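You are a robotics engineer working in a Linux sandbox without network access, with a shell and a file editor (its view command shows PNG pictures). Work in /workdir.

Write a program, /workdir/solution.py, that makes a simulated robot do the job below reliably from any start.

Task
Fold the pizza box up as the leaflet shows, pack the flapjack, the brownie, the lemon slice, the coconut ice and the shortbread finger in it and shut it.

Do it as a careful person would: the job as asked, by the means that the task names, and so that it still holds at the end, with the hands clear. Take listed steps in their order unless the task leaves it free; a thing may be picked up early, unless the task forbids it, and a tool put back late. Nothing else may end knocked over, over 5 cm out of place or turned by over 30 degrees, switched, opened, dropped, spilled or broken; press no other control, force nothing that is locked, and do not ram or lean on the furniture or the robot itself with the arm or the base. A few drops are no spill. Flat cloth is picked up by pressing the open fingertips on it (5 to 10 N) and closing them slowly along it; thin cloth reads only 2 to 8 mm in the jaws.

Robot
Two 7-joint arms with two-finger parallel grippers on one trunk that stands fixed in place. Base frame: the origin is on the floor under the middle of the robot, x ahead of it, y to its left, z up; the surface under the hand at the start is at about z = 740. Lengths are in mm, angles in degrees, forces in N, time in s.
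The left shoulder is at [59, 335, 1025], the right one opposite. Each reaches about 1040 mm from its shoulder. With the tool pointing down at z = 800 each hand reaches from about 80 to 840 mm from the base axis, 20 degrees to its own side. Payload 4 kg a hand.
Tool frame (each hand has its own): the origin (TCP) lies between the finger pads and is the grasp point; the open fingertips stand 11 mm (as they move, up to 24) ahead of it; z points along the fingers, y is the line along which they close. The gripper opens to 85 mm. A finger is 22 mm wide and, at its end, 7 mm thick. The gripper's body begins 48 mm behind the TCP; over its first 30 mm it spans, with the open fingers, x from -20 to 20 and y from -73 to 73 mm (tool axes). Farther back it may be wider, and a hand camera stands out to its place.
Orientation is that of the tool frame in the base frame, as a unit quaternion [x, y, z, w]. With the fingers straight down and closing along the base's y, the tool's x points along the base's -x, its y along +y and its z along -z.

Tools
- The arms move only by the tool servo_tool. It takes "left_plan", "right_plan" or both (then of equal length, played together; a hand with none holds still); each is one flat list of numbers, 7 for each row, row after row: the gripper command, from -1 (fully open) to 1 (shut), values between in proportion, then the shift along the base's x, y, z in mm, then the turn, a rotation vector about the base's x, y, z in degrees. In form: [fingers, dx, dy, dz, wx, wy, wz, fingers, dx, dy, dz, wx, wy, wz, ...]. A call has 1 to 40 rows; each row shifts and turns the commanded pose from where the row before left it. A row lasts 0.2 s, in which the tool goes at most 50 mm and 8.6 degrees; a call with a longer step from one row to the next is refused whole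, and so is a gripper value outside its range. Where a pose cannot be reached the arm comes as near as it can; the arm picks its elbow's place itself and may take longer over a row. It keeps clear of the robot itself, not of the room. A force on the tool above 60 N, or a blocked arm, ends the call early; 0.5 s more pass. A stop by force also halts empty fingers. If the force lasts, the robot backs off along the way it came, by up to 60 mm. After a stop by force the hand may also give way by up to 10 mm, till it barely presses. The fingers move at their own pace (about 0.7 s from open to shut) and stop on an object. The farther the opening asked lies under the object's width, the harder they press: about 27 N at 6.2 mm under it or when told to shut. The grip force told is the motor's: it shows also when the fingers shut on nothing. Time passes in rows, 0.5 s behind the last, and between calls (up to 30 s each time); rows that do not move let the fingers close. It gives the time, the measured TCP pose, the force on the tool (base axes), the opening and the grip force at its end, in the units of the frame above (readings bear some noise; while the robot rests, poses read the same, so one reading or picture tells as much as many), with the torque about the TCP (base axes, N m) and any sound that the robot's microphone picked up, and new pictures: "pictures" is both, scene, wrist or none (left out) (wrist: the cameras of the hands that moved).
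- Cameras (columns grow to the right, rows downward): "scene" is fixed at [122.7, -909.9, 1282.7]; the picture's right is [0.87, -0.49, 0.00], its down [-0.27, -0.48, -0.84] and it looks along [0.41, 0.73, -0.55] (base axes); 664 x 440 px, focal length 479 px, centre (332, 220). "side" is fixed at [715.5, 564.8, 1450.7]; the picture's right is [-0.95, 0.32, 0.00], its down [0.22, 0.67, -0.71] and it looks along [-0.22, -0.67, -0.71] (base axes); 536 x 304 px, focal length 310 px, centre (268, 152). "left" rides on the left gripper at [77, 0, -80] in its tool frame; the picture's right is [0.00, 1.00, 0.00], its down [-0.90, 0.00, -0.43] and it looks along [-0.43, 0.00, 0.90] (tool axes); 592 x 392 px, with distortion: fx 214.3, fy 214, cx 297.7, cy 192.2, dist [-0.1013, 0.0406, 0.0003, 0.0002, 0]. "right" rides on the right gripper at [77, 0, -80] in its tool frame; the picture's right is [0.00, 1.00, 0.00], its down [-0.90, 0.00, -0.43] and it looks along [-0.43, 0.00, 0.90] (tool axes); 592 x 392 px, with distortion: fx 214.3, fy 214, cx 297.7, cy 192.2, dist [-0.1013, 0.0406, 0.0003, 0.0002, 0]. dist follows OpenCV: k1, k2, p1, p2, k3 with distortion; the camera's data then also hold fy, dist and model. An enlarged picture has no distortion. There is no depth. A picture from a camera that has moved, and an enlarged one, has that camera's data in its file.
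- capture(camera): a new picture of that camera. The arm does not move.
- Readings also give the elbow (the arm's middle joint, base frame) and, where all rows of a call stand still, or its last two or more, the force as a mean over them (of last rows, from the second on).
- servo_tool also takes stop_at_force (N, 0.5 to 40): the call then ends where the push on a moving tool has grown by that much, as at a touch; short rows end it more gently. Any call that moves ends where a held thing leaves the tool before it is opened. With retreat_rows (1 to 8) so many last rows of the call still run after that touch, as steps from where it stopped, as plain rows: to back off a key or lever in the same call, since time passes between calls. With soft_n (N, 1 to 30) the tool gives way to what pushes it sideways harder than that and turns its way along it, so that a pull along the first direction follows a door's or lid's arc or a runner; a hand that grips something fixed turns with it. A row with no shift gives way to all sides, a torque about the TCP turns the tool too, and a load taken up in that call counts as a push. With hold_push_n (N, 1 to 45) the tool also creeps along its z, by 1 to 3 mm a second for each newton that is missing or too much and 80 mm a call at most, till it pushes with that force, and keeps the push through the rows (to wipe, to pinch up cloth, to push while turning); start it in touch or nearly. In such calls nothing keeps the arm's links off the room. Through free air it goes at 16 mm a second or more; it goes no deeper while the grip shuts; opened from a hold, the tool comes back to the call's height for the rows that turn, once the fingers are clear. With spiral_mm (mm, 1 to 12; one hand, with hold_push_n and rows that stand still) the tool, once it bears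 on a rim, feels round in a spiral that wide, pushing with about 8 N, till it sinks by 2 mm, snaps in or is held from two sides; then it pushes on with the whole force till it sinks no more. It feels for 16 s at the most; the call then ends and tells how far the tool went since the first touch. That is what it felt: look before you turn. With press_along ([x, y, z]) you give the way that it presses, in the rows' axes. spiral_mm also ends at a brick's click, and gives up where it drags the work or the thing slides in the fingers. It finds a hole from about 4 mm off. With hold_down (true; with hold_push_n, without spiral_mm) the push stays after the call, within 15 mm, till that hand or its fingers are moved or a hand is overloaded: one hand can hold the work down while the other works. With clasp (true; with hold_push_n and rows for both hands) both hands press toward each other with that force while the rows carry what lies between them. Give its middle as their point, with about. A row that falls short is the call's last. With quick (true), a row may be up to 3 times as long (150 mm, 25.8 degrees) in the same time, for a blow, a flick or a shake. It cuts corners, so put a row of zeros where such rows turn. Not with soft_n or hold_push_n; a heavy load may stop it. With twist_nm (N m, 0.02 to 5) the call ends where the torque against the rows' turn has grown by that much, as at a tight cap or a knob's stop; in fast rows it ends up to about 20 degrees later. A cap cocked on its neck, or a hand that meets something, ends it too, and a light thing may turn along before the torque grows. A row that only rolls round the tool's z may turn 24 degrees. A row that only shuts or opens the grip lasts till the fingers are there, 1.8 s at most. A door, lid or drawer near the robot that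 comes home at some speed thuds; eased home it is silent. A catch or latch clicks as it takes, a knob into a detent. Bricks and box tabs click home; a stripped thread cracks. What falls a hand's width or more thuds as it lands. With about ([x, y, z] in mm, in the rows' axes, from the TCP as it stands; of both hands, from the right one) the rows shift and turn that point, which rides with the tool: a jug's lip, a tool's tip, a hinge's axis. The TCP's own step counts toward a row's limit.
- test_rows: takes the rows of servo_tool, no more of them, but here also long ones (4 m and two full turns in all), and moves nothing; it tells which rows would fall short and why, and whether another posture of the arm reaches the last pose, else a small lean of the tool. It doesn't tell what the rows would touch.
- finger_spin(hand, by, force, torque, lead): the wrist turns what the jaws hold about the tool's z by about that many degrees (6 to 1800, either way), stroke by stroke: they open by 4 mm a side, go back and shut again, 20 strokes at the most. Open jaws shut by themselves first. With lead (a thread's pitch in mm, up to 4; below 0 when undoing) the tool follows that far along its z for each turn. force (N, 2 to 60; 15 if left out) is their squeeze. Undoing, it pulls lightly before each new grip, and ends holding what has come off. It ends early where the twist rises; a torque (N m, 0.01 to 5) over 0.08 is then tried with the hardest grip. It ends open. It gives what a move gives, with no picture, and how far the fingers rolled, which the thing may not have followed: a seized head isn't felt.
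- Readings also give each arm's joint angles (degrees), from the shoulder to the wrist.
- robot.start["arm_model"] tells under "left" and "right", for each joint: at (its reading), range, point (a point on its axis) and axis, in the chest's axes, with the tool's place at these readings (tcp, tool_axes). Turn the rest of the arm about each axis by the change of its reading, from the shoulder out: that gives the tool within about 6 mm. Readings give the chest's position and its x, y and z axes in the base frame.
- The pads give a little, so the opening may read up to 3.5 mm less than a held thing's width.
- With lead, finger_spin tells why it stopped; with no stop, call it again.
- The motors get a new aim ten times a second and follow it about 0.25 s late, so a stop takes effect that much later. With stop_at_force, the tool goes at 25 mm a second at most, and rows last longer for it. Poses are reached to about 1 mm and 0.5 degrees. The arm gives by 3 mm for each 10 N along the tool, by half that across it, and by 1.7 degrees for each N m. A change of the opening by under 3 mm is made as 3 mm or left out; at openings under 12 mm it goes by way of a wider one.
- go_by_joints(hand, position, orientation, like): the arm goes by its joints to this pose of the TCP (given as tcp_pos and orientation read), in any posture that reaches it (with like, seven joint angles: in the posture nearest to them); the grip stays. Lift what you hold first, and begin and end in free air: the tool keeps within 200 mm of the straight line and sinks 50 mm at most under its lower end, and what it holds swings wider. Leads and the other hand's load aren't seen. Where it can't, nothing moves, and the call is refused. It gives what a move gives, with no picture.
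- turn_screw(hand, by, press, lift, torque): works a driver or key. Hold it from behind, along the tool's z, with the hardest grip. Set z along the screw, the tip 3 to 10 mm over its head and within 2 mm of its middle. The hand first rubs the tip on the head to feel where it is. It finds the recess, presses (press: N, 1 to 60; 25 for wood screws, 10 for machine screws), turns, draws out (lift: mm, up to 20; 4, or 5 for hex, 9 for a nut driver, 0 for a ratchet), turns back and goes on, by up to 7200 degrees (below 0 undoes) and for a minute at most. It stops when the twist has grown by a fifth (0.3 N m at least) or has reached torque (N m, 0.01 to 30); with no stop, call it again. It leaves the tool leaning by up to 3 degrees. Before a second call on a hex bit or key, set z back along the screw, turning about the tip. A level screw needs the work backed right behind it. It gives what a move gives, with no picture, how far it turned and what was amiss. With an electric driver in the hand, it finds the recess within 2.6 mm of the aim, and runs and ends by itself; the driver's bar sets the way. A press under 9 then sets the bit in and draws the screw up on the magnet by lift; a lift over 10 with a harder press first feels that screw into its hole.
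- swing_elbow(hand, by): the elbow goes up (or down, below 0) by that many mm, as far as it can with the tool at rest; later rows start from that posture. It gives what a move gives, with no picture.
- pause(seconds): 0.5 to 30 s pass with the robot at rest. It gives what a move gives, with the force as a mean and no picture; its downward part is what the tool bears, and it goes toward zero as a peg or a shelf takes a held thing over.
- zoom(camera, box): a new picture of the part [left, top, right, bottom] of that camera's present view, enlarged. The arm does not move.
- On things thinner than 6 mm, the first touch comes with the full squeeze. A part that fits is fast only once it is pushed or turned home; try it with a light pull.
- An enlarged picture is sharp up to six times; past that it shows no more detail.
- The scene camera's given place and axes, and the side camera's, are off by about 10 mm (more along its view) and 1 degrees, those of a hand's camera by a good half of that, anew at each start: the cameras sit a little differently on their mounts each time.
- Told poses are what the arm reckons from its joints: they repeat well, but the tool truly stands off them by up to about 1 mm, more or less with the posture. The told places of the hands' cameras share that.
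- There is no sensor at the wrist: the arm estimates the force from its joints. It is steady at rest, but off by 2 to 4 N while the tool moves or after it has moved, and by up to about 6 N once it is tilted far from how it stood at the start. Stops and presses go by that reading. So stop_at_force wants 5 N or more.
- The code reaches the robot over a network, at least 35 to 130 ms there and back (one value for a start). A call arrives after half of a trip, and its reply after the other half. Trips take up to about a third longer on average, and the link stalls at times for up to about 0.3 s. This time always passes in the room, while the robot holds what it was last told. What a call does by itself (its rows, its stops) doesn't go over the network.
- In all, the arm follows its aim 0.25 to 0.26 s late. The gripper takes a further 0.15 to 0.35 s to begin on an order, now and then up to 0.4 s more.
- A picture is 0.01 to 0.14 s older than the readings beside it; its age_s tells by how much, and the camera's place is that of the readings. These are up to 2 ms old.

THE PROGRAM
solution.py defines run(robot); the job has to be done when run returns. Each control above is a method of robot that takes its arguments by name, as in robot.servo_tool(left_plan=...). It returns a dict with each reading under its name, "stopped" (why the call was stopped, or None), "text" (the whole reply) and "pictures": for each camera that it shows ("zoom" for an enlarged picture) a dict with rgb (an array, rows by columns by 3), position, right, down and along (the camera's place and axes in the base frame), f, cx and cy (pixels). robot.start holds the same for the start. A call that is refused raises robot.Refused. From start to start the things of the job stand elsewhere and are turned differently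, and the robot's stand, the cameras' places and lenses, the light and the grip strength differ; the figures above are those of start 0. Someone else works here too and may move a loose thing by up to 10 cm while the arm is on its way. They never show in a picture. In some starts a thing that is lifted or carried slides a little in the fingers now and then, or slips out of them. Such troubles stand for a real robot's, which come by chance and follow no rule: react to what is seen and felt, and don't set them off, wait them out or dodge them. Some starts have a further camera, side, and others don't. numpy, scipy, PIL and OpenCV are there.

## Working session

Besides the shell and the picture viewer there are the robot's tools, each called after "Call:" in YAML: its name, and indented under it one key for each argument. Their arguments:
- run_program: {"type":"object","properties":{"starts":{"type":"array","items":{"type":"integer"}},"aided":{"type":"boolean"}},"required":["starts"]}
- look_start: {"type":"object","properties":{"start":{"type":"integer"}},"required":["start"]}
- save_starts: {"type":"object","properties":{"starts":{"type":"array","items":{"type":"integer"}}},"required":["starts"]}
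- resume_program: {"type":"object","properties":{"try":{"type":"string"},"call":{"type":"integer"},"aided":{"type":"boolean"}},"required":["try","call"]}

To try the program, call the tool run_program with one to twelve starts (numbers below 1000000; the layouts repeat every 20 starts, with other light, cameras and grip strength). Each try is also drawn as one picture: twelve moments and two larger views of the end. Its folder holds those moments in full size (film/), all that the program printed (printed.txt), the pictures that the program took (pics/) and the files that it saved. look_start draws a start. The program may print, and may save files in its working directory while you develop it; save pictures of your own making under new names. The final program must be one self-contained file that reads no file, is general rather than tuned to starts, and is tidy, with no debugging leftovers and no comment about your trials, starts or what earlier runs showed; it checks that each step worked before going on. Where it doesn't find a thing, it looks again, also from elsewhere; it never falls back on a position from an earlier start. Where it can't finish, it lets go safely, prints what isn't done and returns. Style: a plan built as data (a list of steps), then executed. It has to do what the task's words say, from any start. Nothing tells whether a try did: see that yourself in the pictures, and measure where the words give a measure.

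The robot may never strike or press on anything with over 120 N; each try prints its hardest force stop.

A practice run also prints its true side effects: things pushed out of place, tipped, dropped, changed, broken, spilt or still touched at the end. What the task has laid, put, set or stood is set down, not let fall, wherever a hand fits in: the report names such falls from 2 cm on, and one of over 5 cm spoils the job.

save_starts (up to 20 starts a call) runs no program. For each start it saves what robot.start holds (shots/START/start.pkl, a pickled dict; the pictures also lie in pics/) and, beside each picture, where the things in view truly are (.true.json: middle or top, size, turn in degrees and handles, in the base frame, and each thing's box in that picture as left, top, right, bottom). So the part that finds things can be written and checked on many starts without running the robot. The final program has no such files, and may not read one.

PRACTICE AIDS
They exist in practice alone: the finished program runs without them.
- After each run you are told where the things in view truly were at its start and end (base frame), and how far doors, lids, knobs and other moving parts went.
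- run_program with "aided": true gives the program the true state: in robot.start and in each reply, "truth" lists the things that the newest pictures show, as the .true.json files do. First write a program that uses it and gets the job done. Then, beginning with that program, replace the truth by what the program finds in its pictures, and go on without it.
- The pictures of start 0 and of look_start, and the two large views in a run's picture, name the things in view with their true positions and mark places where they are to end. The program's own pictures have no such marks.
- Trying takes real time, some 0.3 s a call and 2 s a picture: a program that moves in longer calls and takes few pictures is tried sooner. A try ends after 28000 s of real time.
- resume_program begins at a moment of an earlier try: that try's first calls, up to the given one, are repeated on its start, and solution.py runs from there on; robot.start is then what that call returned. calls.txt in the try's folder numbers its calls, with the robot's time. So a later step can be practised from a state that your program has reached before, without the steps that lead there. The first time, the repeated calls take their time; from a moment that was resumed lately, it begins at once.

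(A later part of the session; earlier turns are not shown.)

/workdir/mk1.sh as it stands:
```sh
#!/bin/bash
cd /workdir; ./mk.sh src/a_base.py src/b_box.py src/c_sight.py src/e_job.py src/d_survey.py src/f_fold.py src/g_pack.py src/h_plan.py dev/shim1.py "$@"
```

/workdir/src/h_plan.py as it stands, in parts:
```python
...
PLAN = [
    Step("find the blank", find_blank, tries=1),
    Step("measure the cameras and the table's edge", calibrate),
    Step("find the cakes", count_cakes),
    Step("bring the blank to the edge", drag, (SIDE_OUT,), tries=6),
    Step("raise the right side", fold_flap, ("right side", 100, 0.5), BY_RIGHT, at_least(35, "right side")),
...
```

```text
truly, at the start (base frame, mm): pizza box middle [480.0, -235.0, 741.0], turned 178.0 degrees; flapjack middle [657.0, 53.0, 749.0], turned 13.0 degrees; pizza box inside top [480.0, -237.0, 743.0], turned 178.0 degrees; brownie middle [453.0, 40.0, 750.0], turned 95.0 degrees; lemon slice middle [566.0, 110.0, 750.0], turned -98.0 degrees; coconut ice middle [386.0, 58.0, 750.0], turned -154.0 degrees; shortbread finger middle [538.0, 38.0, 748.0], turned -163.0 degrees; pizza box left side middle [595.0, -239.0, 741.0], turned to 0.0 degrees (shut 90.0, open 0.0); pizza box left back ear middle [591.0, -359.0, 741.0], turned to 0.0 degrees (shut 90.0, open 0.0); pizza box back wall middle [476.0, -356.0, 741.0], turned to -0.0 degrees (shut 90.0, open 0.0); pizza box left front ear middle [599.0, -117.0, 741.0], turned to -0.0 degrees (shut 90.0, open 0.0); pizza box front wall middle [483.0, -115.0, 741.0], turned to -0.0 degrees (shut 90.0, open 0.0); pizza box wall top middle [484.0, -87.0, 741.0], turned to -0.0 degrees (shut 90.0, open 0.0); pizza box right side middle [364.0, -232.0,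 741.0], turned to 0.0 degrees (shut 90.0, open 0.0); pizza box inner wall middle [485.0, -60.0, 741.0], turned to 0.0 degrees (shut 90.0, open 0.0); pizza box right back ear middle [360.0, -352.0, 741.0], turned to 0.0 degrees (shut 90.0, open 0.0)
truly, at the end (base frame, mm): pizza box middle [375.0, -283.0, 741.0], turned -180.0 degrees; flapjack middle [657.0, 53.0, 749.0], turned 13.0 degrees; pizza box inside top [375.0, -285.0, 743.0], turned -180.0 degrees; brownie middle [453.0, 40.0, 750.0], turned 95.0 degrees; lemon slice middle [566.0, 110.0, 750.0], turned -98.0 degrees; coconut ice middle [386.0, 58.0, 750.0], turned -154.0 degrees; shortbread finger middle [538.0, 38.0, 748.0], turned -163.0 degrees; pizza box inner wall middle [375.0, -177.0, 795.0], turned to 71.7 degrees (shut 90.0, open 0.0); pizza box wall top middle [375.0, -155.0, 782.0], turned to 34.2 degrees (shut 90.0, open 0.0); pizza box right front ear middle [311.0, -187.0, 767.0], turned to 84.0 degrees (shut 90.0, open 0.0); pizza box left back ear middle [441.0, -380.0, 767.0], turned to 82.1 degrees (shut 90.0, open 0.0); pizza box front wall middle [375.0, -171.0, 760.0], turned to 49.8 degrees (shut 90.0, open 0.0); pizza box right back ear middle [309.0, -381.0, 767.0], turned to 80.7 degrees (shut 90.0, open 0.0); pizza box left front ear middle [439.0, -187.0, 767.0], turned to 84.8 degrees (shut 90.0, open 0.0); pizza box left side middle [468.0, -283.0, 766.0], turned to 87.2 degrees (shut 90.0, open 0.0); pizza box right side middle [282.0, -283.0, 766.0], turned to 86.2 degrees (shut 90.0, open 0.0)
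truly, parts that move: pizza box left side turns from 90 (shut) to 0 (open) degrees: 0 at the start, 0 to 146.2 on the way, 87.2 at the end; pizza box left back ear turns from 90 (shut) to 0 (open) degrees: 0 at the start, -27.9 to 145.9 on the way, 82.1 at the end; pizza box back wall turns from 90 (shut) to 0 (open) degrees: -0 at the start, -0 to 0.2 on the way, 0 at the end; pizza box left front ear turns from 90 (shut) to 0 (open) degrees: -0 at the start, -27.9 to 149.2 on the way, 84.8 at the end; pizza box front wall turns from 90 (shut) to 0 (open) degrees: -0 at the start, -0 to 92.6 on the way, 49.8 at the end; pizza box wall top turns from 90 (shut) to 0 (open) degrees: -0 at the start, -0 to 64.2 on the way, 34.2 at the end; pizza box right side turns from 90 (shut) to 0 (open) degrees: 0 at the start, 0 to 144.7 on the way, 86.2 at the end; pizza box inner wall turns from 90 (shut) to 0 (open) degrees: 0 at the start, 0 to 120.7 on the way, 71.7 at the end
Could not roll the inner wall down and lock it: it did not come out right.
Not done: roll the inner wall down and lock it; bring the lid's wing over the edge; press the back ears home; raise the back wall; fold the left wing; fold the right wing; raise the lid's flap; fold the lid's flap over; slide the box back onto the table; pack the flapjack; pack the brownie; pack the lemon slice; pack the coconut ice; pack the shortbread finger; bring the box between the hands; shut the lid

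start 38: the program ran to its end; ended at 813 s after 468 calls; force stops 0; side effects: none; picture: runs/080_start38/film.png
truly, at the start (base frame, mm): pizza box middle [403.0, -225.0, 741.0], turned 178.0 degrees; flapjack middle [342.0, 69.0, 749.0], turned -125.0 degrees; pizza box inside top [403.0, -226.0, 743.0], turned 178.0 degrees; brownie middle [510.0, 255.0, 750.0], turned -5.0 degrees; lemon slice middle [380.0, 163.0, 750.0], turned -110.0 degrees; coconut ice middle [308.0, 254.0, 750.0], turned -76.0 degrees; shortbread finger middle [484.0, 134.0, 748.0], turned 51.0 degrees; pizza box left front ear middle [523.0, -107.0, 741.0], turned to -0.0 degrees (shut 90.0, open 0.0); pizza box left side middle [518.0, -229.0, 741.0], turned to 0.0 degrees (shut 90.0, open 0.0); box leaflet middle [743.0, -140.0, 873.0], turned -96.0 degrees; pizza box front wall middle [407.0, -104.0, 741.0], turned to -0.0 degrees (shut 90.0, open 0.0); pizza box wall top middle [409.0, -76.0, 741.0], turned to -0.0 degrees (shut 90.0, open 0.0); pizza box inner wall middle [410.0, -50.0, 741.0], turned to 0.0 degrees (shut 90.0, open 0.0); pizza box left back ear middle [513.0, -349.0, 741.0], turned to 0.0 degrees (shut 90.0, open 0.0); pizza box back wall middle [398.0, -345.0, 741.0], turned to -0.0 degrees (shut 90.0, open 0.0); pizza box right front ear middle [292.0, -98.0, 741.0], turned to -0.0 degrees (shut 90.0, open 0.0)
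truly, at the end (base frame, mm): pizza box middle [456.0, -118.0, 741.0], turned 164.0 degrees; flapjack middle [480.0, -169.0, 752.0], turned -105.0 degrees; pizza box inside top [456.0, -120.0, 743.0], turned 164.0 degrees; brownie middle [407.0, -161.0, 753.0], turned -15.0 degrees; lemon slice middle [500.0, -95.0, 753.0], turned -106.0 degrees; coconut ice middle [436.0, -59.0, 753.0], turned -17.0 degrees; shortbread finger middle [423.0, -107.0, 751.0], turned 164.0 degrees; pizza box wall top middle [482.0, -28.0, 790.0], turned to 81.6 degrees (shut 90.0, open 0.0); pizza box front wall middle [483.0, -25.0, 766.0], turned to 89.5 degrees (shut 90.0, open 0.0); pizza box inner wall middle [481.0, -32.0, 767.0], turned to 97.5 degrees (shut 90.0, open 0.0); pizza box right front ear middle [422.0, -11.0, 766.0], turned to 89.6 degrees (shut 90.0, open 0.0); pizza box lid flap middle [479.0, -39.0, 764.0], turned to 102.7 degrees (shut 90.0, open 0.0); pizza box back wall middle [430.0, -211.0, 766.0], turned to 90.7 degrees (shut 90.0, open 0.0); pizza box right back ear middle [369.0, -187.0, 766.0], turned to 95.9 degrees (shut 90.0, open 0.0); pizza box left front ear middle [542.0, -45.0, 766.0], turned to 89.6 degrees (shut 90.0, open 0.0); pizza box left back ear middle [494.0, -223.0, 766.0], turned to 96.4 degrees (shut 90.0, open 0.0)
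truly, parts that move: pizza box left front ear turns from 90 (shut) to 0 (open) degrees: -0 at the start, -29 to 146.2 on the way, 89.6 at the end; pizza box left side turns from 90 (shut) to 0 (open) degrees: 0 at the start, -0.1 to 147 on the way, 89.6 at the end; pizza box front wall turns from 90 (shut) to 0 (open) degrees: -0 at the start, -0 to 92.4 on the way, 89.5 at the end; pizza box wall top turns from 90 (shut) to 0 (open) degrees: -0 at the start, -0 to 98.3 on the way, 81.6 at the end; pizza box inner wall turns from 90 (shut) to 0 (open) degrees: 0 at the start, 0 to 108.9 on the way, 97.5 at the end; pizza box left back ear turns from 90 (shut) to 0 (open) degrees: 0 at the start, -29 to 164.4 on the way, 96.4 at the end; pizza box back wall turns from 90 (shut) to 0 (open) degrees: -0 at the start, -0.1 to 90.7 on the way, 90.7 at the end; pizza box right front ear turns from 90 (shut) to 0 (open) degrees: -0 at the start, -23.8 to 145.1 on the way, 89.6 at the end
The box is folded, packed and shut.

start 33: the program ran to its end; ended at 776 s after 458 calls; force stops 0; side effects: none; picture: runs/080_start33/film.png
truly, at the start (base frame, mm): pizza box middle [435.0, -145.0, 741.0], turned 177.0 degrees; flapjack middle [640.0, 50.0, 749.0], turned 48.0 degrees; pizza box inside top [435.0, -147.0, 743.0], turned 177.0 degrees; brownie middle [493.0, 167.0, 750.0], turned -26.0 degrees; lemon slice middle [651.0, 176.0, 750.0], turned 148.0 degrees; coconut ice middle [334.0, 249.0, 750.0], turned -22.0 degrees; shortbread finger middle [487.0, 270.0, 748.0], turned -49.0 degrees; pizza box front wall middle [443.0, -25.0, 741.0], turned to -0.0 degrees (shut 90.0, open 0.0); pizza box wall top middle [444.0, 3.0, 741.0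], turned to -0.0 degrees (shut 90.0, open 0.0); pizza box inner wall middle [446.0, 30.0, 741.0], turned to 0.0 degrees (shut 90.0, open 0.0); pizza box left front ear middle [558.0, -30.0, 741.0], turned to -0.0 degrees (shut 90.0, open 0.0); pizza box left side middle [551.0, -152.0, 741.0], turned to 0.0 degrees (shut 90.0, open 0.0); pizza box right front ear middle [327.0, -16.0, 741.0], turned to -0.0 degrees (shut 90.0, open 0.0); pizza box right side middle [320.0, -138.0, 741.0], turned to 0.0 degrees (shut 90.0, open 0.0); pizza box back wall middle [428.0, -266.0, 741.0], turned to -0.0 degrees (shut 90.0, open 0.0); pizza box left back ear middle [544.0, -272.0, 741.0], turned to 0.0 degrees (shut 90.0, open 0.0)
truly, at the end (base frame, mm): pizza box middle [460.0, -116.0, 741.0], turned 166.0 degrees; flapjack middle [485.0, -163.0, 752.0], turned 76.0 degrees; pizza box inside top [460.0, -118.0, 743.0], turned 166.0 degrees; brownie middle [411.0, -161.0, 753.0], turned -104.0 degrees; lemon slice middle [504.0, -91.0, 753.0], turned 76.0 degrees; coconut ice middle [436.0, -57.0, 753.0], turned -15.0 degrees; shortbread finger middle [424.0, -105.0, 751.0], turned -14.0 degrees; pizza box wall top middle [483.0, -26.0, 790.0], turned to 80.1 degrees (shut 90.0, open 0.0); pizza box front wall middle [484.0, -22.0, 766.0], turned to 89.5 degrees (shut 90.0, open 0.0); pizza box inner wall middle [482.0, -29.0, 767.0], turned to 98.9 degrees (shut 90.0, open 0.0); pizza box right front ear middle [422.0, -10.0, 766.0], turned to 89.6 degrees (shut 90.0, open 0.0); pizza box lid flap middle [480.0, -36.0, 765.0], turned to 101.3 degrees (shut 90.0, open 0.0); pizza box back wall middle [436.0, -210.0, 766.0], turned to 90.7 degrees (shut 90.0, open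 0.0); pizza box right back ear middle [375.0, -187.0, 766.0], turned to 97.1 degrees (shut 90.0, open 0.0); pizza box left front ear middle [544.0, -41.0, 766.0], turned to 89.6 degrees (shut 90.0, open 0.0); pizza box lid middle [459.0, -120.0, 787.0], turned to 91.0 degrees (shut 90.0, open 0.0)
truly, parts that move: pizza box front wall turns from 90 (shut) to 0 (open) degrees: -0 at the start, -0 to 92.5 on the way, 89.5 at the end; pizza box wall top turns from 90 (shut) to 0 (open) degrees: -0 at the start, -0 to 97.5 on the way, 80.1 at the end; pizza box inner wall turns from 90 (shut) to 0 (open) degrees: 0 at the start, 0 to 108.8 on the way, 98.9 at the end; pizza box left front ear turns from 90 (shut) to 0 (open) degrees: -0 at the start, -27.9 to 148.1 on the way, 89.6 at the end; pizza box left side turns from 90 (shut) to 0 (open) degrees: 0 at the start, 0 to 146.4 on the way, 89.5 at the end; pizza box right front ear turns from 90 (shut) to 0 (open) degrees: -0 at the start, -21.1 to 145.7 on the way, 89.6 at the end; pizza box right side turns from 90 (shut) to 0 (open) degrees: 0 at the start, 0 to 143.7 on the way, 89.5 at the end; pizza box back wall turns from 90 (shut) to 0 (open) degrees: -0 at the start, -0 to 90.7 on the way, 90.7 at the end
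The box is folded, packed and shut.

start 34: the program ran to its end; ended at 795 s after 458 calls; force stops 0; side effects: none; picture: runs/080_start34/film.png
truly, at the start (base frame, mm): pizza box middle [538.0, -176.0, 741.0], turned 156.0 degrees; flapjack middle [542.0, 126.0, 749.0], turned 30.0 degrees; pizza box inside top [537.0, -178.0, 743.0], turned 156.0 degrees; brownie middle [400.0, 29.0, 750.0], turned 32.0 degrees; lemon slice middle [660.0, 71.0, 750.0], turned 120.0 degrees; coconut ice middle [396.0, 157.0, 750.0], turned -68.0 degrees; shortbread finger middle [646.0, 167.0, 748.0], turned -131.0 degrees; pizza box right side middle [433.0, -129.0, 741.0], turned to 0.0 degrees (shut 90.0, open 0.0); pizza box front wall middle [588.0, -67.0, 741.0], turned to -0.0 degrees (shut 90.0, open 0.0); pizza box wall top middle [599.0, -42.0, 741.0], turned to -0.0 degrees (shut 90.0, open 0.0); pizza box right front ear middle [483.0, -17.0, 741.0], turned to -0.0 degrees (shut 90.0, open 0.0); pizza box left side middle [643.0, -224.0, 741.0], turned to 0.0 degrees (shut 90.0, open 0.0); pizza box back wall middle [488.0, -286.0, 741.0], turned to -0.0 degrees (shut 90.0, open 0.0); pizza box inner wall middle [610.0, -17.0, 741.0], turned to 0.0 degrees (shut 90.0, open 0.0); pizza box right back ear middle [383.0, -238.0, 741.0], turned to 0.0 degrees (shut 90.0, open 0.0); pizza box left front ear middle [694.0, -113.0, 741.0], turned to -0.0 degrees (shut 90.0, open 0.0)
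truly, at the end (base frame, mm): pizza box middle [461.0, -115.0, 741.0], turned 166.0 degrees; flapjack middle [486.0, -163.0, 752.0], turned 76.0 degrees; pizza box inside top [460.0, -117.0, 743.0], turned 166.0 degrees; brownie middle [413.0, -160.0, 753.0], turned -13.0 degrees; lemon slice middle [506.0, -90.0, 753.0], turned 76.0 degrees; coconut ice middle [438.0, -56.0, 753.0], turned -14.0 degrees; shortbread finger middle [428.0, -105.0, 751.0], turned -14.0 degrees; pizza box wall top middle [483.0, -24.0, 790.0], turned to 81.5 degrees (shut 90.0, open 0.0); pizza box front wall middle [484.0, -21.0, 766.0], turned to 89.5 degrees (shut 90.0, open 0.0); pizza box inner wall middle [482.0, -28.0, 767.0], turned to 97.6 degrees (shut 90.0, open 0.0); pizza box right front ear middle [422.0, -10.0, 766.0], turned to 89.6 degrees (shut 90.0, open 0.0); pizza box lid flap middle [480.0, -35.0, 764.0], turned to 102.1 degrees (shut 90.0, open 0.0); pizza box back wall middle [438.0, -209.0, 766.0], turned to 90.7 degrees (shut 90.0, open 0.0); pizza box left front ear middle [543.0, -39.0, 766.0], turned to 89.6 degrees (shut 90.0, open 0.0); pizza box right back ear middle [376.0, -187.0, 766.0], turned to 96.7 degrees (shut 90.0, open 0.0); pizza box lid middle [459.0, -119.0, 786.0], turned to 91.3 degrees (shut 90.0, open 0.0)
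truly, parts that move: pizza box right side turns from 90 (shut) to 0 (open) degrees: 0 at the start, 0 to 145.6 on the way, 89.6 at the end; pizza box front wall turns from 90 (shut) to 0 (open) degrees: -0 at the start, -0 to 92.5 on the way, 89.5 at the end; pizza box wall top turns from 90 (shut) to 0 (open) degrees: -0 at the start, -0 to 98.5 on the way, 81.5 at the end; pizza box right front ear turns from 90 (shut) to 0 (open) degrees: -0 at the start, -26.6 to 144.2 on the way, 89.6 at the end; pizza box left side turns from 90 (shut) to 0 (open) degrees: 0 at the start, 0 to 146.3 on the way, 89.8 at the end; pizza box back wall turns from 90 (shut) to 0 (open) degrees: -0 at the start, -0.2 to 90.7 on the way, 90.7 at the end; pizza box inner wall turns from 90 (shut) to 0 (open) degrees: 0 at the start, 0 to 108.7 on the way, 97.6 at the end; pizza box right back ear turns from 90 (shut) to 0 (open) degrees: 0 at the start, -26.5 to 165.2 on the way, 96.7 at the end
The box is folded, packed and shut.

start 35: the program ran to its end; ended at 226 s after 149 calls; force stops 0; side effects: none; picture: runs/080_start35/film.png
truly, at the start (base frame, mm): pizza box middle [373.0, -193.0, 741.0], turned 172.0 degrees; flapjack middle [510.0, 217.0, 749.0], turned -74.0 degrees; pizza box inside top [373.0, -194.0, 743.0], turned 172.0 degrees; brownie middle [353.0, 148.0, 750.0], turned 162.0 degrees; lemon slice middle [477.0, 137.0, 750.0], turned 165.0 degrees; coconut ice middle [295.0, 220.0, 750.0], turned -87.0 degrees; shortbread finger middle [414.0, 230.0, 748.0], turned 81.0 degrees; pizza box left front ear middle [505.0, -89.0, 741.0], turned to -0.0 degrees (shut 90.0, open 0.0); pizza box left side middle [487.0, -210.0,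 741.0], turned to 0.0 degrees (shut 90.0, open 0.0); pizza box front wall middle [391.0, -73.0, 741.0], turned to -0.0 degrees (shut 90.0, open 0.0); pizza box wall top middle [395.0, -46.0, 741.0], turned to -0.0 degrees (shut 90.0, open 0.0); pizza box inner wall middle [399.0, -20.0, 741.0], turned to 0.0 degrees (shut 90.0, open 0.0); box leaflet middle [726.0, -317.0, 873.0], turned -103.0 degrees; pizza box left back ear middle [469.0, -329.0, 741.0], turned to 0.0 degrees (shut 90.0, open 0.0); pizza box back wall middle [355.0, -312.0, 741.0], turned to -0.0 degrees (shut 90.0, open 0.0); pizza box right front ear middle [277.0, -55.0, 741.0], turned to -0.0 degrees (shut 90.0, open 0.0)
truly, at the end (base frame, mm): pizza box middle [354.0, -291.0, 742.0], turned 177.0 degrees; flapjack middle [510.0, 217.0, 749.0], turned -74.0 degrees; pizza box inside top [354.0, -293.0, 743.0], turned 177.0 degrees; brownie middle [353.0, 148.0, 750.0], turned 162.0 degrees; lemon slice middle [477.0, 137.0, 750.0], turned 165.0 degrees; coconut ice middle [295.0, 220.0, 750.0], turned -87.0 degrees; shortbread finger middle [414.0, 230.0, 748.0], turned 81.0 degrees; pizza box wall top middle [362.0, -143.0, 742.0], turned to -0.0 degrees (shut 90.0, open 0.0); pizza box inner wall middle [363.0, -117.0, 742.0], turned to -0.0 degrees (shut 90.0, open 0.0); pizza box front wall middle [360.0, -171.0, 742.0], turned to 0.0 degrees (shut 90.0, open 0.0); pizza box back wall middle [347.0, -412.0, 742.0], turned to 0.0 degrees (shut 90.0, open 0.0); pizza box lid middle [341.0, -527.0, 742.0], turned to 0.0 degrees (shut 90.0, open 0.0); pizza box right front ear middle [245.0, -163.0, 742.0], turned to 0.1 degrees (shut 90.0, open 0.0); pizza box right back ear middle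 [232.0, -405.0, 742.0], turned to 0.1 degrees (shut 90.0, open 0.0); pizza box right lid wing middle [235.0, -525.0, 742.0], turned to 0.1 degrees (shut 90.0, open 0.0); pizza box left front ear middle [476.0, -175.0, 742.0], turned to 0.0 degrees (shut 90.0, open 0.0)
truly, parts that move: pizza box left front ear turns from 90 (shut) to 0 (open) degrees: -0 at the start, -0 to -0 on the way, 0 at the end; pizza box left side turns from 90 (shut) to 0 (open) degrees: 0 at the start, -0.1 to 0 on the way, -0 at the end; pizza box front wall turns from 90 (shut) to 0 (open) degrees: -0 at the start, -0 to 0.1 on the way, 0 at the end; pizza box wall top turns from 90 (shut) to 0 (open) degrees: -0 at the start, -0 to -0 on the way, -0 at the end; pizza box inner wall turns from 90 (shut) to 0 (open) degrees: 0 at the start, 0 to 0 on the way, -0 at the end; pizza box left back ear turns from 90 (shut) to 0 (open) degrees: 0 at the start, 0 to 0.2 on the way, 0.2 at the end; pizza box back wall turns from 90 (shut) to 0 (open) degrees: -0 at the start, -0 to -0 on the way, 0 at the end; pizza box right front ear turns from 90 (shut) to 0 (open) degrees: -0 at the start, -0 to 0.1 on the way, 0.1 at the end
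Could not break the far creases: it did not come out right.
Not done: break the far creases; set the right side upright; raise the left side; set the left side upright; fold the back ears in; fold the front ears in; bring the front panels over the edge; raise the front wall; roll the inner wall down and lock it; bring the lid's wing over the edge; press the back ears home; raise the back wall; fold the left wing; fold the right wing; raise the lid's flap; fold the lid's flap over; slide the box back onto the table; pack the flapjack; pack the brownie; pack the lemon slice; pack the coconut ice; pack the shortbread finger; bring the box between the hands; shut the lid

start 37: the program ran to its end; ended at 751 s after 436 calls; force stops 0; side effects: none; picture: runs/080_start37/film.png
truly, at the start (base frame, mm): pizza box middle [396.0, -184.0, 741.0], turned -179.0 degrees; flapjack middle [294.0, 90.0, 749.0], turned -89.0 degrees; pizza box inside top [396.0, -186.0, 743.0], turned -179.0 degrees; brownie middle [559.0, 271.0, 750.0], turned 154.0 degrees; lemon slice middle [491.0, 138.0, 750.0], turned 53.0 degrees; coconut ice middle [552.0, 31.0, 750.0], turned -61.0 degrees; shortbread finger middle [316.0, 230.0, 748.0], turned 95.0 degrees; pizza box left side middle [512.0, -183.0, 741.0], turned to 0.0 degrees (shut 90.0, open 0.0); pizza box left front ear middle [511.0, -60.0, 741.0], turned to -0.0 degrees (shut 90.0, open 0.0); pizza box front wall middle [395.0, -63.0, 741.0], turned to -0.0 degrees (shut 90.0, open 0.0); pizza box left back ear middle [513.0, -303.0, 741.0], turned to 0.0 degrees (shut 90.0, open 0.0); pizza box wall top middle [395.0, -36.0, 741.0], turned to -0.0 degrees (shut 90.0, open 0.0); box leaflet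 middle [791.0, -171.0, 873.0], turned -88.0 degrees; pizza box inner wall middle [395.0, -9.0, 741.0], turned to 0.0 degrees (shut 90.0, open 0.0); pizza box back wall middle [398.0, -305.0, 741.0], turned to -0.0 degrees (shut 90.0, open 0.0); pizza box right side middle [281.0, -185.0, 741.0], turned to 0.0 degrees (shut 90.0, open 0.0)
truly, at the end (base frame, mm): pizza box middle [457.0, -120.0, 741.0], turned 164.0 degrees; flapjack middle [481.0, -170.0, 752.0], turned 75.0 degrees; pizza box inside top [456.0, -122.0, 743.0], turned 164.0 degrees; lemon slice middle [501.0, -96.0, 753.0], turned 74.0 degrees; coconut ice middle [437.0, -61.0, 753.0], turned -16.0 degrees; pizza box wall top middle [482.0, -30.0, 790.0], turned to 78.2 degrees (shut 90.0, open 0.0); pizza box front wall middle [483.0, -27.0, 766.0], turned to 89.5 degrees (shut 90.0, open 0.0); pizza box inner wall middle [481.0, -34.0, 767.0], turned to 100.7 degrees (shut 90.0, open 0.0); pizza box lid flap middle [479.0, -41.0, 766.0], turned to 102.9 degrees (shut 90.0, open 0.0); pizza box right front ear middle [422.0, -13.0, 766.0], turned to 89.6 degrees (shut 90.0, open 0.0); pizza box back wall middle [430.0, -213.0, 766.0], turned to 90.7 degrees (shut 90.0, open 0.0); pizza box right back ear middle [370.0, -190.0, 766.0], turned to 95.1 degrees (shut 90.0, open 0.0); pizza box left front ear middle [542.0, -48.0, 766.0], turned to 89.6 degrees (shut 90.0, open 0.0); pizza box left back ear middle [494.0, -225.0, 766.0], turned to 95.6 degrees (shut 90.0, open 0.0); pizza box lid middle [456.0, -125.0, 787.0], turned to 90.8 degrees (shut 90.0, open 0.0); pizza box right lid wing middle [372.0, -98.0, 768.0], turned to 87.7 degrees (shut 90.0, open 0.0)
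truly, parts that move: pizza box left side turns from 90 (shut) to 0 (open) degrees: 0 at the start, -0.1 to 146.5 on the way, 89.4 at the end; pizza box left front ear turns from 90 (shut) to 0 (open) degrees: -0 at the start, -27.9 to 147.7 on the way, 89.6 at the end; pizza box front wall turns from 90 (shut) to 0 (open) degrees: -0 at the start, -0 to 92.4 on the way, 89.5 at the end; pizza box left back ear turns from 90 (shut) to 0 (open) degrees: 0 at the start, -27.9 to 163 on the way, 95.6 at the end; pizza box wall top turns from 90 (shut) to 0 (open) degrees: -0 at the start, -0 to 92.1 on the way, 78.2 at the end; pizza box inner wall turns from 90 (shut) to 0 (open) degrees: 0 at the start, 0 to 109 on the way, 100.7 at the end; pizza box back wall turns from 90 (shut) to 0 (open) degrees: -0 at the start, -0 to 90.7 on the way, 90.7 at the end; pizza box right side turns from 90 (shut) to 0 (open) degrees: 0 at the start, 0 to 145.3 on the way, 89.4 at the end
The box is folded, packed and shut.

start 39: the program ran to its end; ended at 779 s after 472 calls; force stops 0; side effects: none; picture: runs/080_start39/film.png
truly, at the start (base frame, mm): pizza box middle [501.0, -216.0, 741.0], turned 144.0 degrees; flapjack middle [643.0, 120.0, 749.0], turned 128.0 degrees; pizza box inside top [500.0, -217.0, 743.0], turned 144.0 degrees; brownie middle [487.0, 177.0, 750.0], turned 118.0 degrees; lemon slice middle [635.0, 43.0, 750.0], turned 168.0 degrees; coconut ice middle [379.0, 22.0, 750.0], turned 40.0 degrees; shortbread finger middle [375.0, 132.0, 748.0], turned 99.0 degrees; pizza box left side middle [595.0, -283.0, 741.0], turned to 0.0 degrees (shut 90.0, open 0.0); pizza box front wall middle [571.0, -117.0, 741.0], turned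 to -0.0 degrees (shut 90.0, open 0.0); pizza box left front ear middle [666.0, -183.0, 741.0], turned to -0.0 degrees (shut 90.0, open 0.0); pizza box wall top middle [587.0, -95.0, 741.0], turned to -0.0 degrees (shut 90.0, open 0.0); pizza box back wall middle [430.0, -314.0, 741.0], turned to -0.0 degrees (shut 90.0, open 0.0); pizza box right side middle [407.0, -148.0, 741.0], turned to 0.0 degrees (shut 90.0, open 0.0); pizza box inner wall middle [602.0, -73.0, 741.0], turned to 0.0 degrees (shut 90.0, open 0.0); pizza box left back ear middle [525.0, -381.0, 741.0], turned to 0.0 degrees (shut 90.0, open 0.0); pizza box right front ear middle [478.0, -49.0, 741.0], turned to -0.0 degrees (shut 90.0, open 0.0)
truly, at the end (base frame, mm): pizza box middle [460.0, -116.0, 741.0], turned 166.0 degrees; flapjack middle [484.0, -166.0, 752.0], turned 76.0 degrees; pizza box inside top [460.0, -117.0, 743.0], turned 166.0 degrees; brownie middle [413.0, -158.0, 753.0], turned 76.0 degrees; lemon slice middle [504.0, -91.0, 753.0], turned 76.0 degrees; coconut ice middle [437.0, -56.0, 753.0], turned -14.0 degrees; shortbread finger middle [428.0, -104.0, 751.0], turned 167.0 degrees; pizza box wall top middle [482.0, -25.0, 790.0], turned to 80.7 degrees (shut 90.0, open 0.0); pizza box front wall middle [483.0, -22.0, 766.0], turned to 89.5 degrees (shut 90.0, open 0.0); pizza box inner wall middle [481.0, -29.0, 767.0], turned to 98.3 degrees (shut 90.0, open 0.0); pizza box lid flap middle [479.0, -35.0, 766.0], turned to 101.0 degrees (shut 90.0, open 0.0); pizza box right front ear middle [421.0, -10.0, 766.0], turned to 89.6 degrees (shut 90.0, open 0.0); pizza box back wall middle [437.0, -209.0, 766.0], turned to 90.8 degrees (shut 90.0, open 0.0); pizza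 box right back ear middle [376.0, -188.0, 766.0], turned to 96.4 degrees (shut 90.0, open 0.0); pizza box left front ear middle [543.0, -40.0, 766.0], turned to 89.6 degrees (shut 90.0, open 0.0); pizza box lid middle [459.0, -120.0, 787.0], turned to 90.7 degrees (shut 90.0, open 0.0)
truly, parts that move: pizza box left side turns from 90 (shut) to 0 (open) degrees: 0 at the start, 0 to 146.5 on the way, 89.5 at the end; pizza box front wall turns from 90 (shut) to 0 (open) degrees: -0 at the start, -0 to 92.2 on the way, 89.5 at the end; pizza box left front ear turns from 90 (shut) to 0 (open) degrees: -0 at the start, -27.9 to 148.4 on the way, 89.6 at the end; pizza box wall top turns from 90 (shut) to 0 (open) degrees: -0 at the start, -0 to 98.5 on the way, 80.7 at the end; pizza box back wall turns from 90 (shut) to 0 (open) degrees: -0 at the start, -0.2 to 90.8 on the way, 90.8 at the end; pizza box right side turns from 90 (shut) to 0 (open) degrees: 0 at the start, 0 to 145 on the way, 89.5 at the end; pizza box inner wall turns from 90 (shut) to 0 (open) degrees: 0 at the start, 0 to 108.7 on the way, 98.3 at the end; pizza box left back ear turns from 90 (shut) to 0 (open) degrees: 0 at the start, -27.9 to 166.5 on the way, 97.6 at the end
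The box is folded, packed and shut.

start 41: the program ran to its end; ended at 742 s after 438 calls; force stops 0; side effects: none; picture: runs/080_start41/film.png
truly, at the start (base frame, mm): pizza box middle [454.0, -235.0, 741.0], turned 165.0 degrees; flapjack middle [423.0, 115.0, 749.0], turned 143.0 degrees; pizza box inside top [453.0, -236.0, 743.0], turned 165.0 degrees; brownie middle [509.0, 140.0, 750.0], turned -15.0 degrees; lemon slice middle [590.0, 168.0, 750.0], turned 149.0 degrees; coconut ice middle [619.0, 32.0, 750.0], turned 169.0 degrees; shortbread finger middle [377.0, 26.0, 748.0], turned 173.0 degrees; pizza box left side middle [565.0, -265.0, 741.0], turned to 0.0 degrees (shut 90.0, open 0.0); pizza box front wall middle [485.0, -118.0, 741.0], turned to -0.0 degrees (shut 90.0, open 0.0); pizza box back wall middle [422.0, -351.0, 741.0], turned to -0.0 degrees (shut 90.0, open 0.0); pizza box left front ear middle [597.0, -147.0, 741.0], turned to -0.0 degrees (shut 90.0, open 0.0); pizza box wall top middle [492.0, -92.0, 741.0], turned to -0.0 degrees (shut 90.0, open 0.0); pizza box left back ear middle [534.0, -381.0, 741.0], turned to 0.0 degrees (shut 90.0, open 0.0); pizza box right side middle [342.0, -205.0, 741.0], turned to 0.0 degrees (shut 90.0, open 0.0); pizza box inner wall middle [499.0, -66.0, 741.0], turned to 0.0 degrees (shut 90.0, open 0.0); pizza box right front ear middle [374.0, -86.0, 741.0], turned to -0.0 degrees (shut 90.0, open 0.0)
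truly, at the end (base frame, mm): pizza box middle [457.0, -116.0, 741.0], turned 164.0 degrees; flapjack middle [481.0, -167.0, 752.0], turned 74.0 degrees; pizza box inside top [456.0, -118.0, 743.0], turned 164.0 degrees; brownie middle [409.0, -159.0, 753.0], turned -15.0 degrees; lemon slice middle [502.0, -93.0, 753.0], turned 74.0 degrees; coconut ice middle [438.0, -54.0, 753.0], turned 164.0 degrees; shortbread finger middle [422.0, -107.0, 751.0], turned 164.0 degrees; pizza box wall top middle [483.0, -27.0, 790.0], turned to 82.3 degrees (shut 90.0, open 0.0); pizza box front wall middle [483.0, -23.0, 766.0], turned to 89.5 degrees (shut 90.0, open 0.0); pizza box inner wall middle [481.0, -30.0, 767.0], turned to 96.8 degrees (shut 90.0, open 0.0); pizza box lid flap middle [479.0, -38.0, 766.0], turned to 102.9 degrees (shut 90.0, open 0.0); pizza box right front ear middle [422.0, -9.0, 766.0], turned to 89.6 degrees (shut 90.0, open 0.0); pizza box back wall middle [430.0, -209.0, 766.0], turned to 90.7 degrees (shut 90.0, open 0.0); pizza box left front ear middle [543.0, -44.0, 766.0], turned to 89.6 degrees (shut 90.0, open 0.0); pizza box right back ear middle [369.0, -186.0, 766.0], turned to 95.7 degrees (shut 90.0, open 0.0); pizza box lid middle [456.0, -121.0, 787.0], turned to 90.7 degrees (shut 90.0, open 0.0)
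truly, parts that move: pizza box left side turns from 90 (shut) to 0 (open) degrees: 0 at the start, -0.1 to 145.3 on the way, 89.5 at the end; pizza box front wall turns from 90 (shut) to 0 (open) degrees: -0 at the start, -0 to 92.7 on the way, 89.5 at the end; pizza box back wall turns from 90 (shut) to 0 (open) degrees: -0 at the start, -0 to 90.7 on the way, 90.7 at the end; pizza box left front ear turns from 90 (shut) to 0 (open) degrees: -0 at the start, -25.7 to 151.2 on the way, 89.6 at the end; pizza box wall top turns from 90 (shut) to 0 (open) degrees: -0 at the start, -0 to 98.4 on the way, 82.3 at the end; pizza box left back ear turns from 90 (shut) to 0 (open) degrees: 0 at the start, -25.7 to 165 on the way, 97 at the end; pizza box right side turns from 90 (shut) to 0 (open) degrees: 0 at the start, 0 to 146.2 on the way, 89.4 at the end; pizza box inner wall turns from 90 (shut) to 0 (open) degrees: 0 at the start, 0 to 108.6 on the way, 96.8 at the end
The box is folded, packed and shut.

start 48: the program ran to its end; ended at 780 s after 442 calls; force stops 0; side effects: none; picture: runs/080_start48/film.png
truly, at the start (base frame, mm): pizza box middle [421.0, -182.0, 741.0], turned -164.0 degrees; flapjack middle [527.0, 49.0, 749.0], turned -15.0 degrees; pizza box inside top [421.0, -184.0, 743.0], turned -164.0 degrees; brownie middle [428.0, 193.0, 750.0], turned -126.0 degrees; lemon slice middle [368.0, 97.0, 750.0], turned -161.0 degrees; coconut ice middle [590.0, 126.0, 750.0], turned 179.0 degrees; shortbread finger middle [660.0, -10.0, 748.0], turned 149.0 degrees; pizza box left front ear middle [499.0, -33.0, 741.0], turned to -0.0 degrees (shut 90.0, open 0.0); pizza box back wall middle [454.0, -298.0, 741.0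], turned to -0.0 degrees (shut 90.0, open 0.0); pizza box left back ear middle [565.0, -266.0, 741.0], turned to 0.0 degrees (shut 90.0, open 0.0); pizza box inner wall middle [373.0, -14.0, 741.0], turned to 0.0 degrees (shut 90.0, open 0.0); pizza box left side middle [532.0, -150.0, 741.0], turned to 0.0 degrees (shut 90.0, open 0.0); pizza box wall top middle [380.0, -39.0, 741.0], turned to -0.0 degrees (shut 90.0, open 0.0); pizza box lid middle [486.0, -409.0, 741.0], turned to 0.0 degrees (shut 90.0, open 0.0); pizza box right back ear middle [343.0, -329.0, 741.0], turned to 0.0 degrees (shut 90.0, open 0.0); pizza box left lid wing middle [588.0, -383.0, 741.0], turned to 0.0 degrees (shut 90.0, open 0.0)
truly, at the end (base frame, mm): pizza box middle [457.0, -118.0, 741.0], turned 165.0 degrees; flapjack middle [481.0, -168.0, 752.0], turned -105.0 degrees; pizza box inside top [456.0, -120.0, 743.0], turned 165.0 degrees; brownie middle [408.0, -160.0, 753.0], turned 165.0 degrees; lemon slice middle [501.0, -93.0, 753.0], turned 75.0 degrees; coconut ice middle [435.0, -58.0, 753.0], turned 165.0 degrees; shortbread finger middle [424.0, -107.0, 751.0], turned 165.0 degrees; pizza box wall top middle [481.0, -28.0, 790.0], turned to 81.7 degrees (shut 90.0, open 0.0); pizza box front wall middle [482.0, -25.0, 766.0], turned to 89.5 degrees (shut 90.0, open 0.0); pizza box inner wall middle [480.0, -31.0, 767.0], turned to 97.4 degrees (shut 90.0, open 0.0); pizza box right front ear middle [420.0, -12.0, 766.0], turned to 89.6 degrees (shut 90.0, open 0.0); pizza box lid flap middle [478.0, -39.0, 765.0], turned to 102.5 degrees (shut 90.0, open 0.0); pizza box back wall middle [432.0, -211.0, 766.0], turned to 90.7 degrees (shut 90.0, open 0.0); pizza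 box left front ear middle [541.0, -44.0, 766.0], turned to 89.6 degrees (shut 90.0, open 0.0); pizza box right back ear middle [371.0, -188.0, 766.0], turned to 97.1 degrees (shut 90.0, open 0.0); pizza box left back ear middle [496.0, -222.0, 766.0], turned to 95.7 degrees (shut 90.0, open 0.0)
truly, parts that move: pizza box left front ear turns from 90 (shut) to 0 (open) degrees: -0 at the start, -27.9 to 149.5 on the way, 89.6 at the end; pizza box back wall turns from 90 (shut) to 0 (open) degrees: -0 at the start, -0 to 90.7 on the way, 90.7 at the end; pizza box left back ear turns from 90 (shut) to 0 (open) degrees: 0 at the start, -27.9 to 163.1 on the way, 95.7 at the end; pizza box inner wall turns from 90 (shut) to 0 (open) degrees: 0 at the start, 0 to 108.9 on the way, 97.4 at the end; pizza box left side turns from 90 (shut) to 0 (open) degrees: 0 at the start, 0 to 146.7 on the way, 89.8 at the end; pizza box wall top turns from 90 (shut) to 0 (open) degrees: -0 at the start, -0 to 98.5 on the way, 81.7 at the end; pizza box lid turns from 90 (shut) to 0 (open) degrees: 0 at the start, -2.6 to 91 on the way, 91 at the end; pizza box right back ear turns from 90 (shut) to 0 (open) degrees: 0 at the start, -26.8 to 165.5 on the way, 97.1 at the end
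The box is folded, packed and shut.
```

```bash
cd /workdir
ls runs/080_start35/film | head -20; cat mont.py | head -20; sed -n '55,100p' runs/080_start35/calls.txt | tr '\n' ';'; ls runs/080_start35/pics | grep png | tr '\n' ' '
```

```text
00_0s.png
01_24s.png
02_39s.png
03_58s.png
04_77s.png
05_90s.png
06_109s.png
07_122s.png
08_150s.png
09_178s.png
10_201s.png
11_226s.png
import sys,glob,os
from PIL import Image,ImageDraw
# usage: mont.py cols scale files...
cols=int(sys.argv[1]); sc=float(sys.argv[2]); fs=sys.argv[3:]
ims=[Image.open(f).convert('RGB') for f in fs]
w=int(max(i.size[0] for i in ims)*sc); h=int(max(i.size[1] for i in ims)*sc)
M=Image.new('RGB',(w*cols,h*((len(ims)+cols-1)//cols)))
for i,(m,f) in enumerate(zip(ims,fs)):
    m=m.resize((int(m.size[0]*sc),int(m.size[1]*sc)),Image.LANCZOS); ImageDraw.Draw(m).text((3,3),os.path.basename(f)[:-4],fill=(255,255,0))
    M.paste(m,((i%cols)*w,(i//cols)*h))
M.save('/workdir/m.png')
55 80.8 s capture;56 80.9 s capture;57 84.5 s servo_tool;58 85.3 s servo_tool;59 85.3 s capture;60 85.5 s capture;61 86.9 s servo_tool;62 87.0 s capture;63 87.1 s capture;64 88.5 s servo_tool;65 90.4 s servo_tool;66 93.8 s servo_tool;67 95.6 s servo_tool;68 101.2 s servo_tool;69 102.3 s pause;70 105.0 s servo_tool;71 108.6 s servo_tool;72 108.7 s capture;73 109.9 s servo_tool;74 111.3 s servo_tool;75 114.9 s servo_tool;76 116.1 s servo_tool;77 116.2 s capture;78 116.3 s capture;79 119.1 s servo_tool;80 120.6 s servo_tool;81 120.7 s capture;82 120.8 s capture;83 122.2 s servo_tool;84 122.3 s capture;85 122.4 s capture;86 123.9 s servo_tool;87 125.3 s servo_tool;88 129.4 s servo_tool;89 130.4 s servo_tool;90 132.8 s servo_tool;91 139.2 s servo_tool;92 141.2 s servo_tool;93 142.9 s servo_tool;94 143.7 s servo_tool;95 145.1 s servo_tool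;96 145.2 s capture;97 145.3 s capture;98 150.2 s servo_tool;99 152.2 s servo_tool;100 152.3 s capture;000_left.png 000_right.png 000_scene.png 000_side.png 004_left.png 005_right.png 008_left.png 009_right.png 013_left.png 014_right.png 017_left.png 019_left.png 022_left.png 024_left.png 030_left.png 031_right.png 034_left.png 035_right.png 045_left.png 046_right.png 052_left.png 053_right.png 055_left.png 056_right.png 066_left.png 067_right.png 071_left.png 072_right.png 074_left.png 075_right.png 088_left.png 094_left.png 095_right.png 098_left.png 099_right.png 102_left.png 103_right.png 116_left.png 117_right.png 121_left.png 122_right.png 125_left.png 126_right.png 128_left.png 129_right.png 143_left.png 144_right.png 148_left.png 149_right.png 152_left.png 153_right.png 155_left.png 156_right.png 169_left.png 170_right.png 173_left.png 175_right.png 
```

View /workdir/runs/080_start35/film.png

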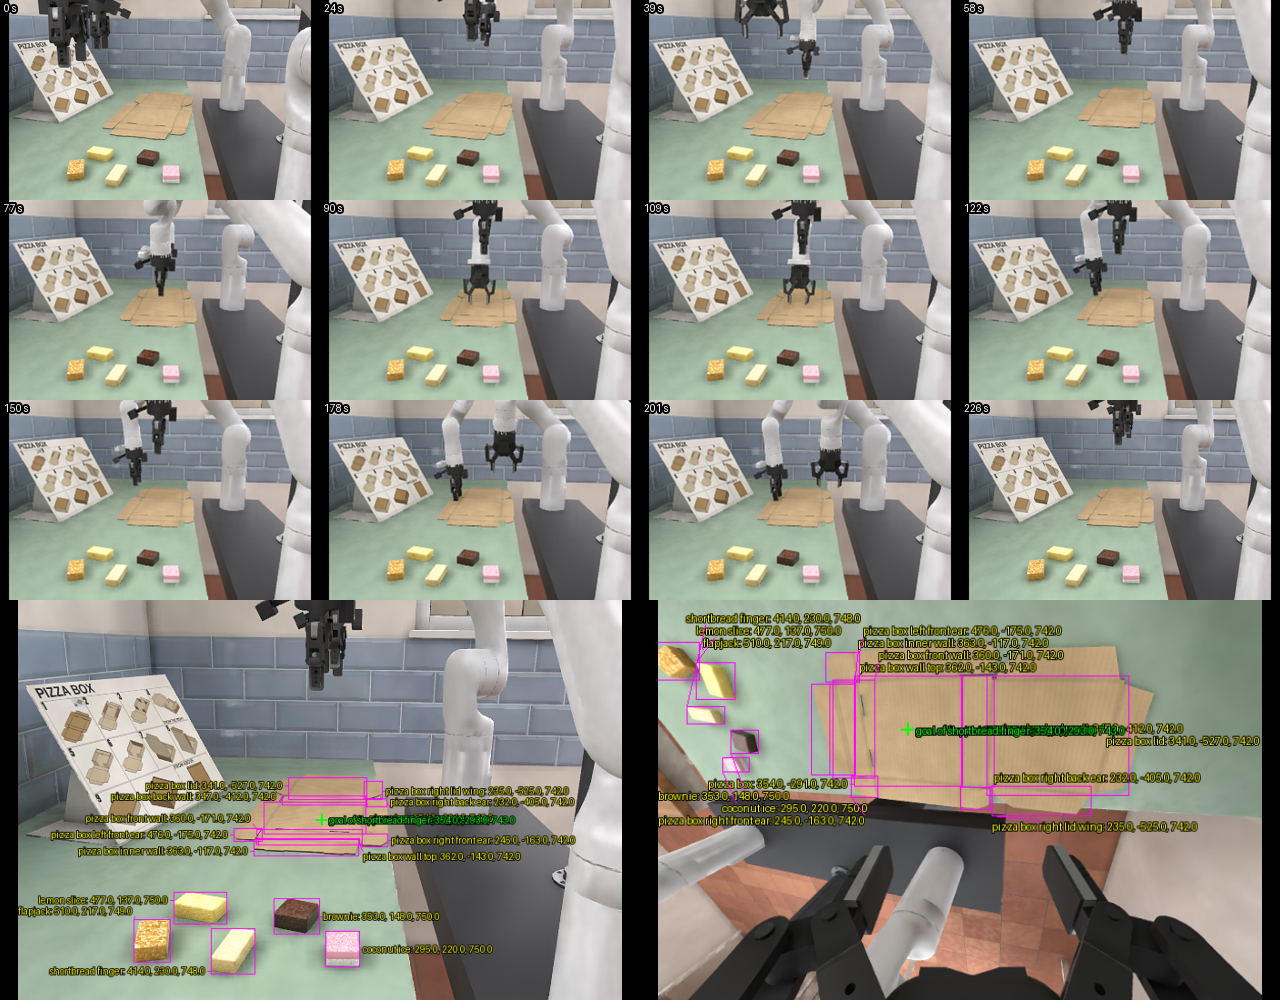

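```bash
cd /workdir && cat dev/trace.py; cat > /tmp/stop.py <<'E'
PLAN[:]=PLAN[:[s.name for s in PLAN].index("roll the inner wall down and lock it")+1]
E
./mk1.sh /tmp/stop.py
```

```text
# split every move of the traced step into single waypoints and log the truth after each
def tlog(tag=''):
    r=SPY[0].r.capture(camera='scene'); SPY[0].n+=1; T=tt(r)
    if TRACE_SIDE: r2=SPY[0].r.capture(camera='side'); SPY[0].n+=1; T.update(tt(r2))
    log(f'   [{SPY[0].n}] {tag}',vec(*tpose(T)) if 'pizza box' in T else '',*[f"{SH[k]}={T[k]['now']:.1f}" for k in TRACE if k in T],*([LASTR[0][h+'_ft_force'] for h in TRACE_F]+[LASTR[0][h+'_width'] for h in TRACE_F] if LASTR[0] else []))
_mh2=move_hands; TRACING=[False]; TRACE_SIDE=False; LASTR=[None]; TRACE_F=['left']
def move_hands(paths,**kw):
    if not TRACING[0] or kw or not TRACE_IF(paths): return _mh2(paths,**kw)
    for i in range(len(next(iter(paths.values())))):
        r=LASTR[0]=_mh2({h:[p[i]] for h,p in paths.items()}); tlog(f"{''.join(h.name[0] for h in paths)}{i}")
    return r
```

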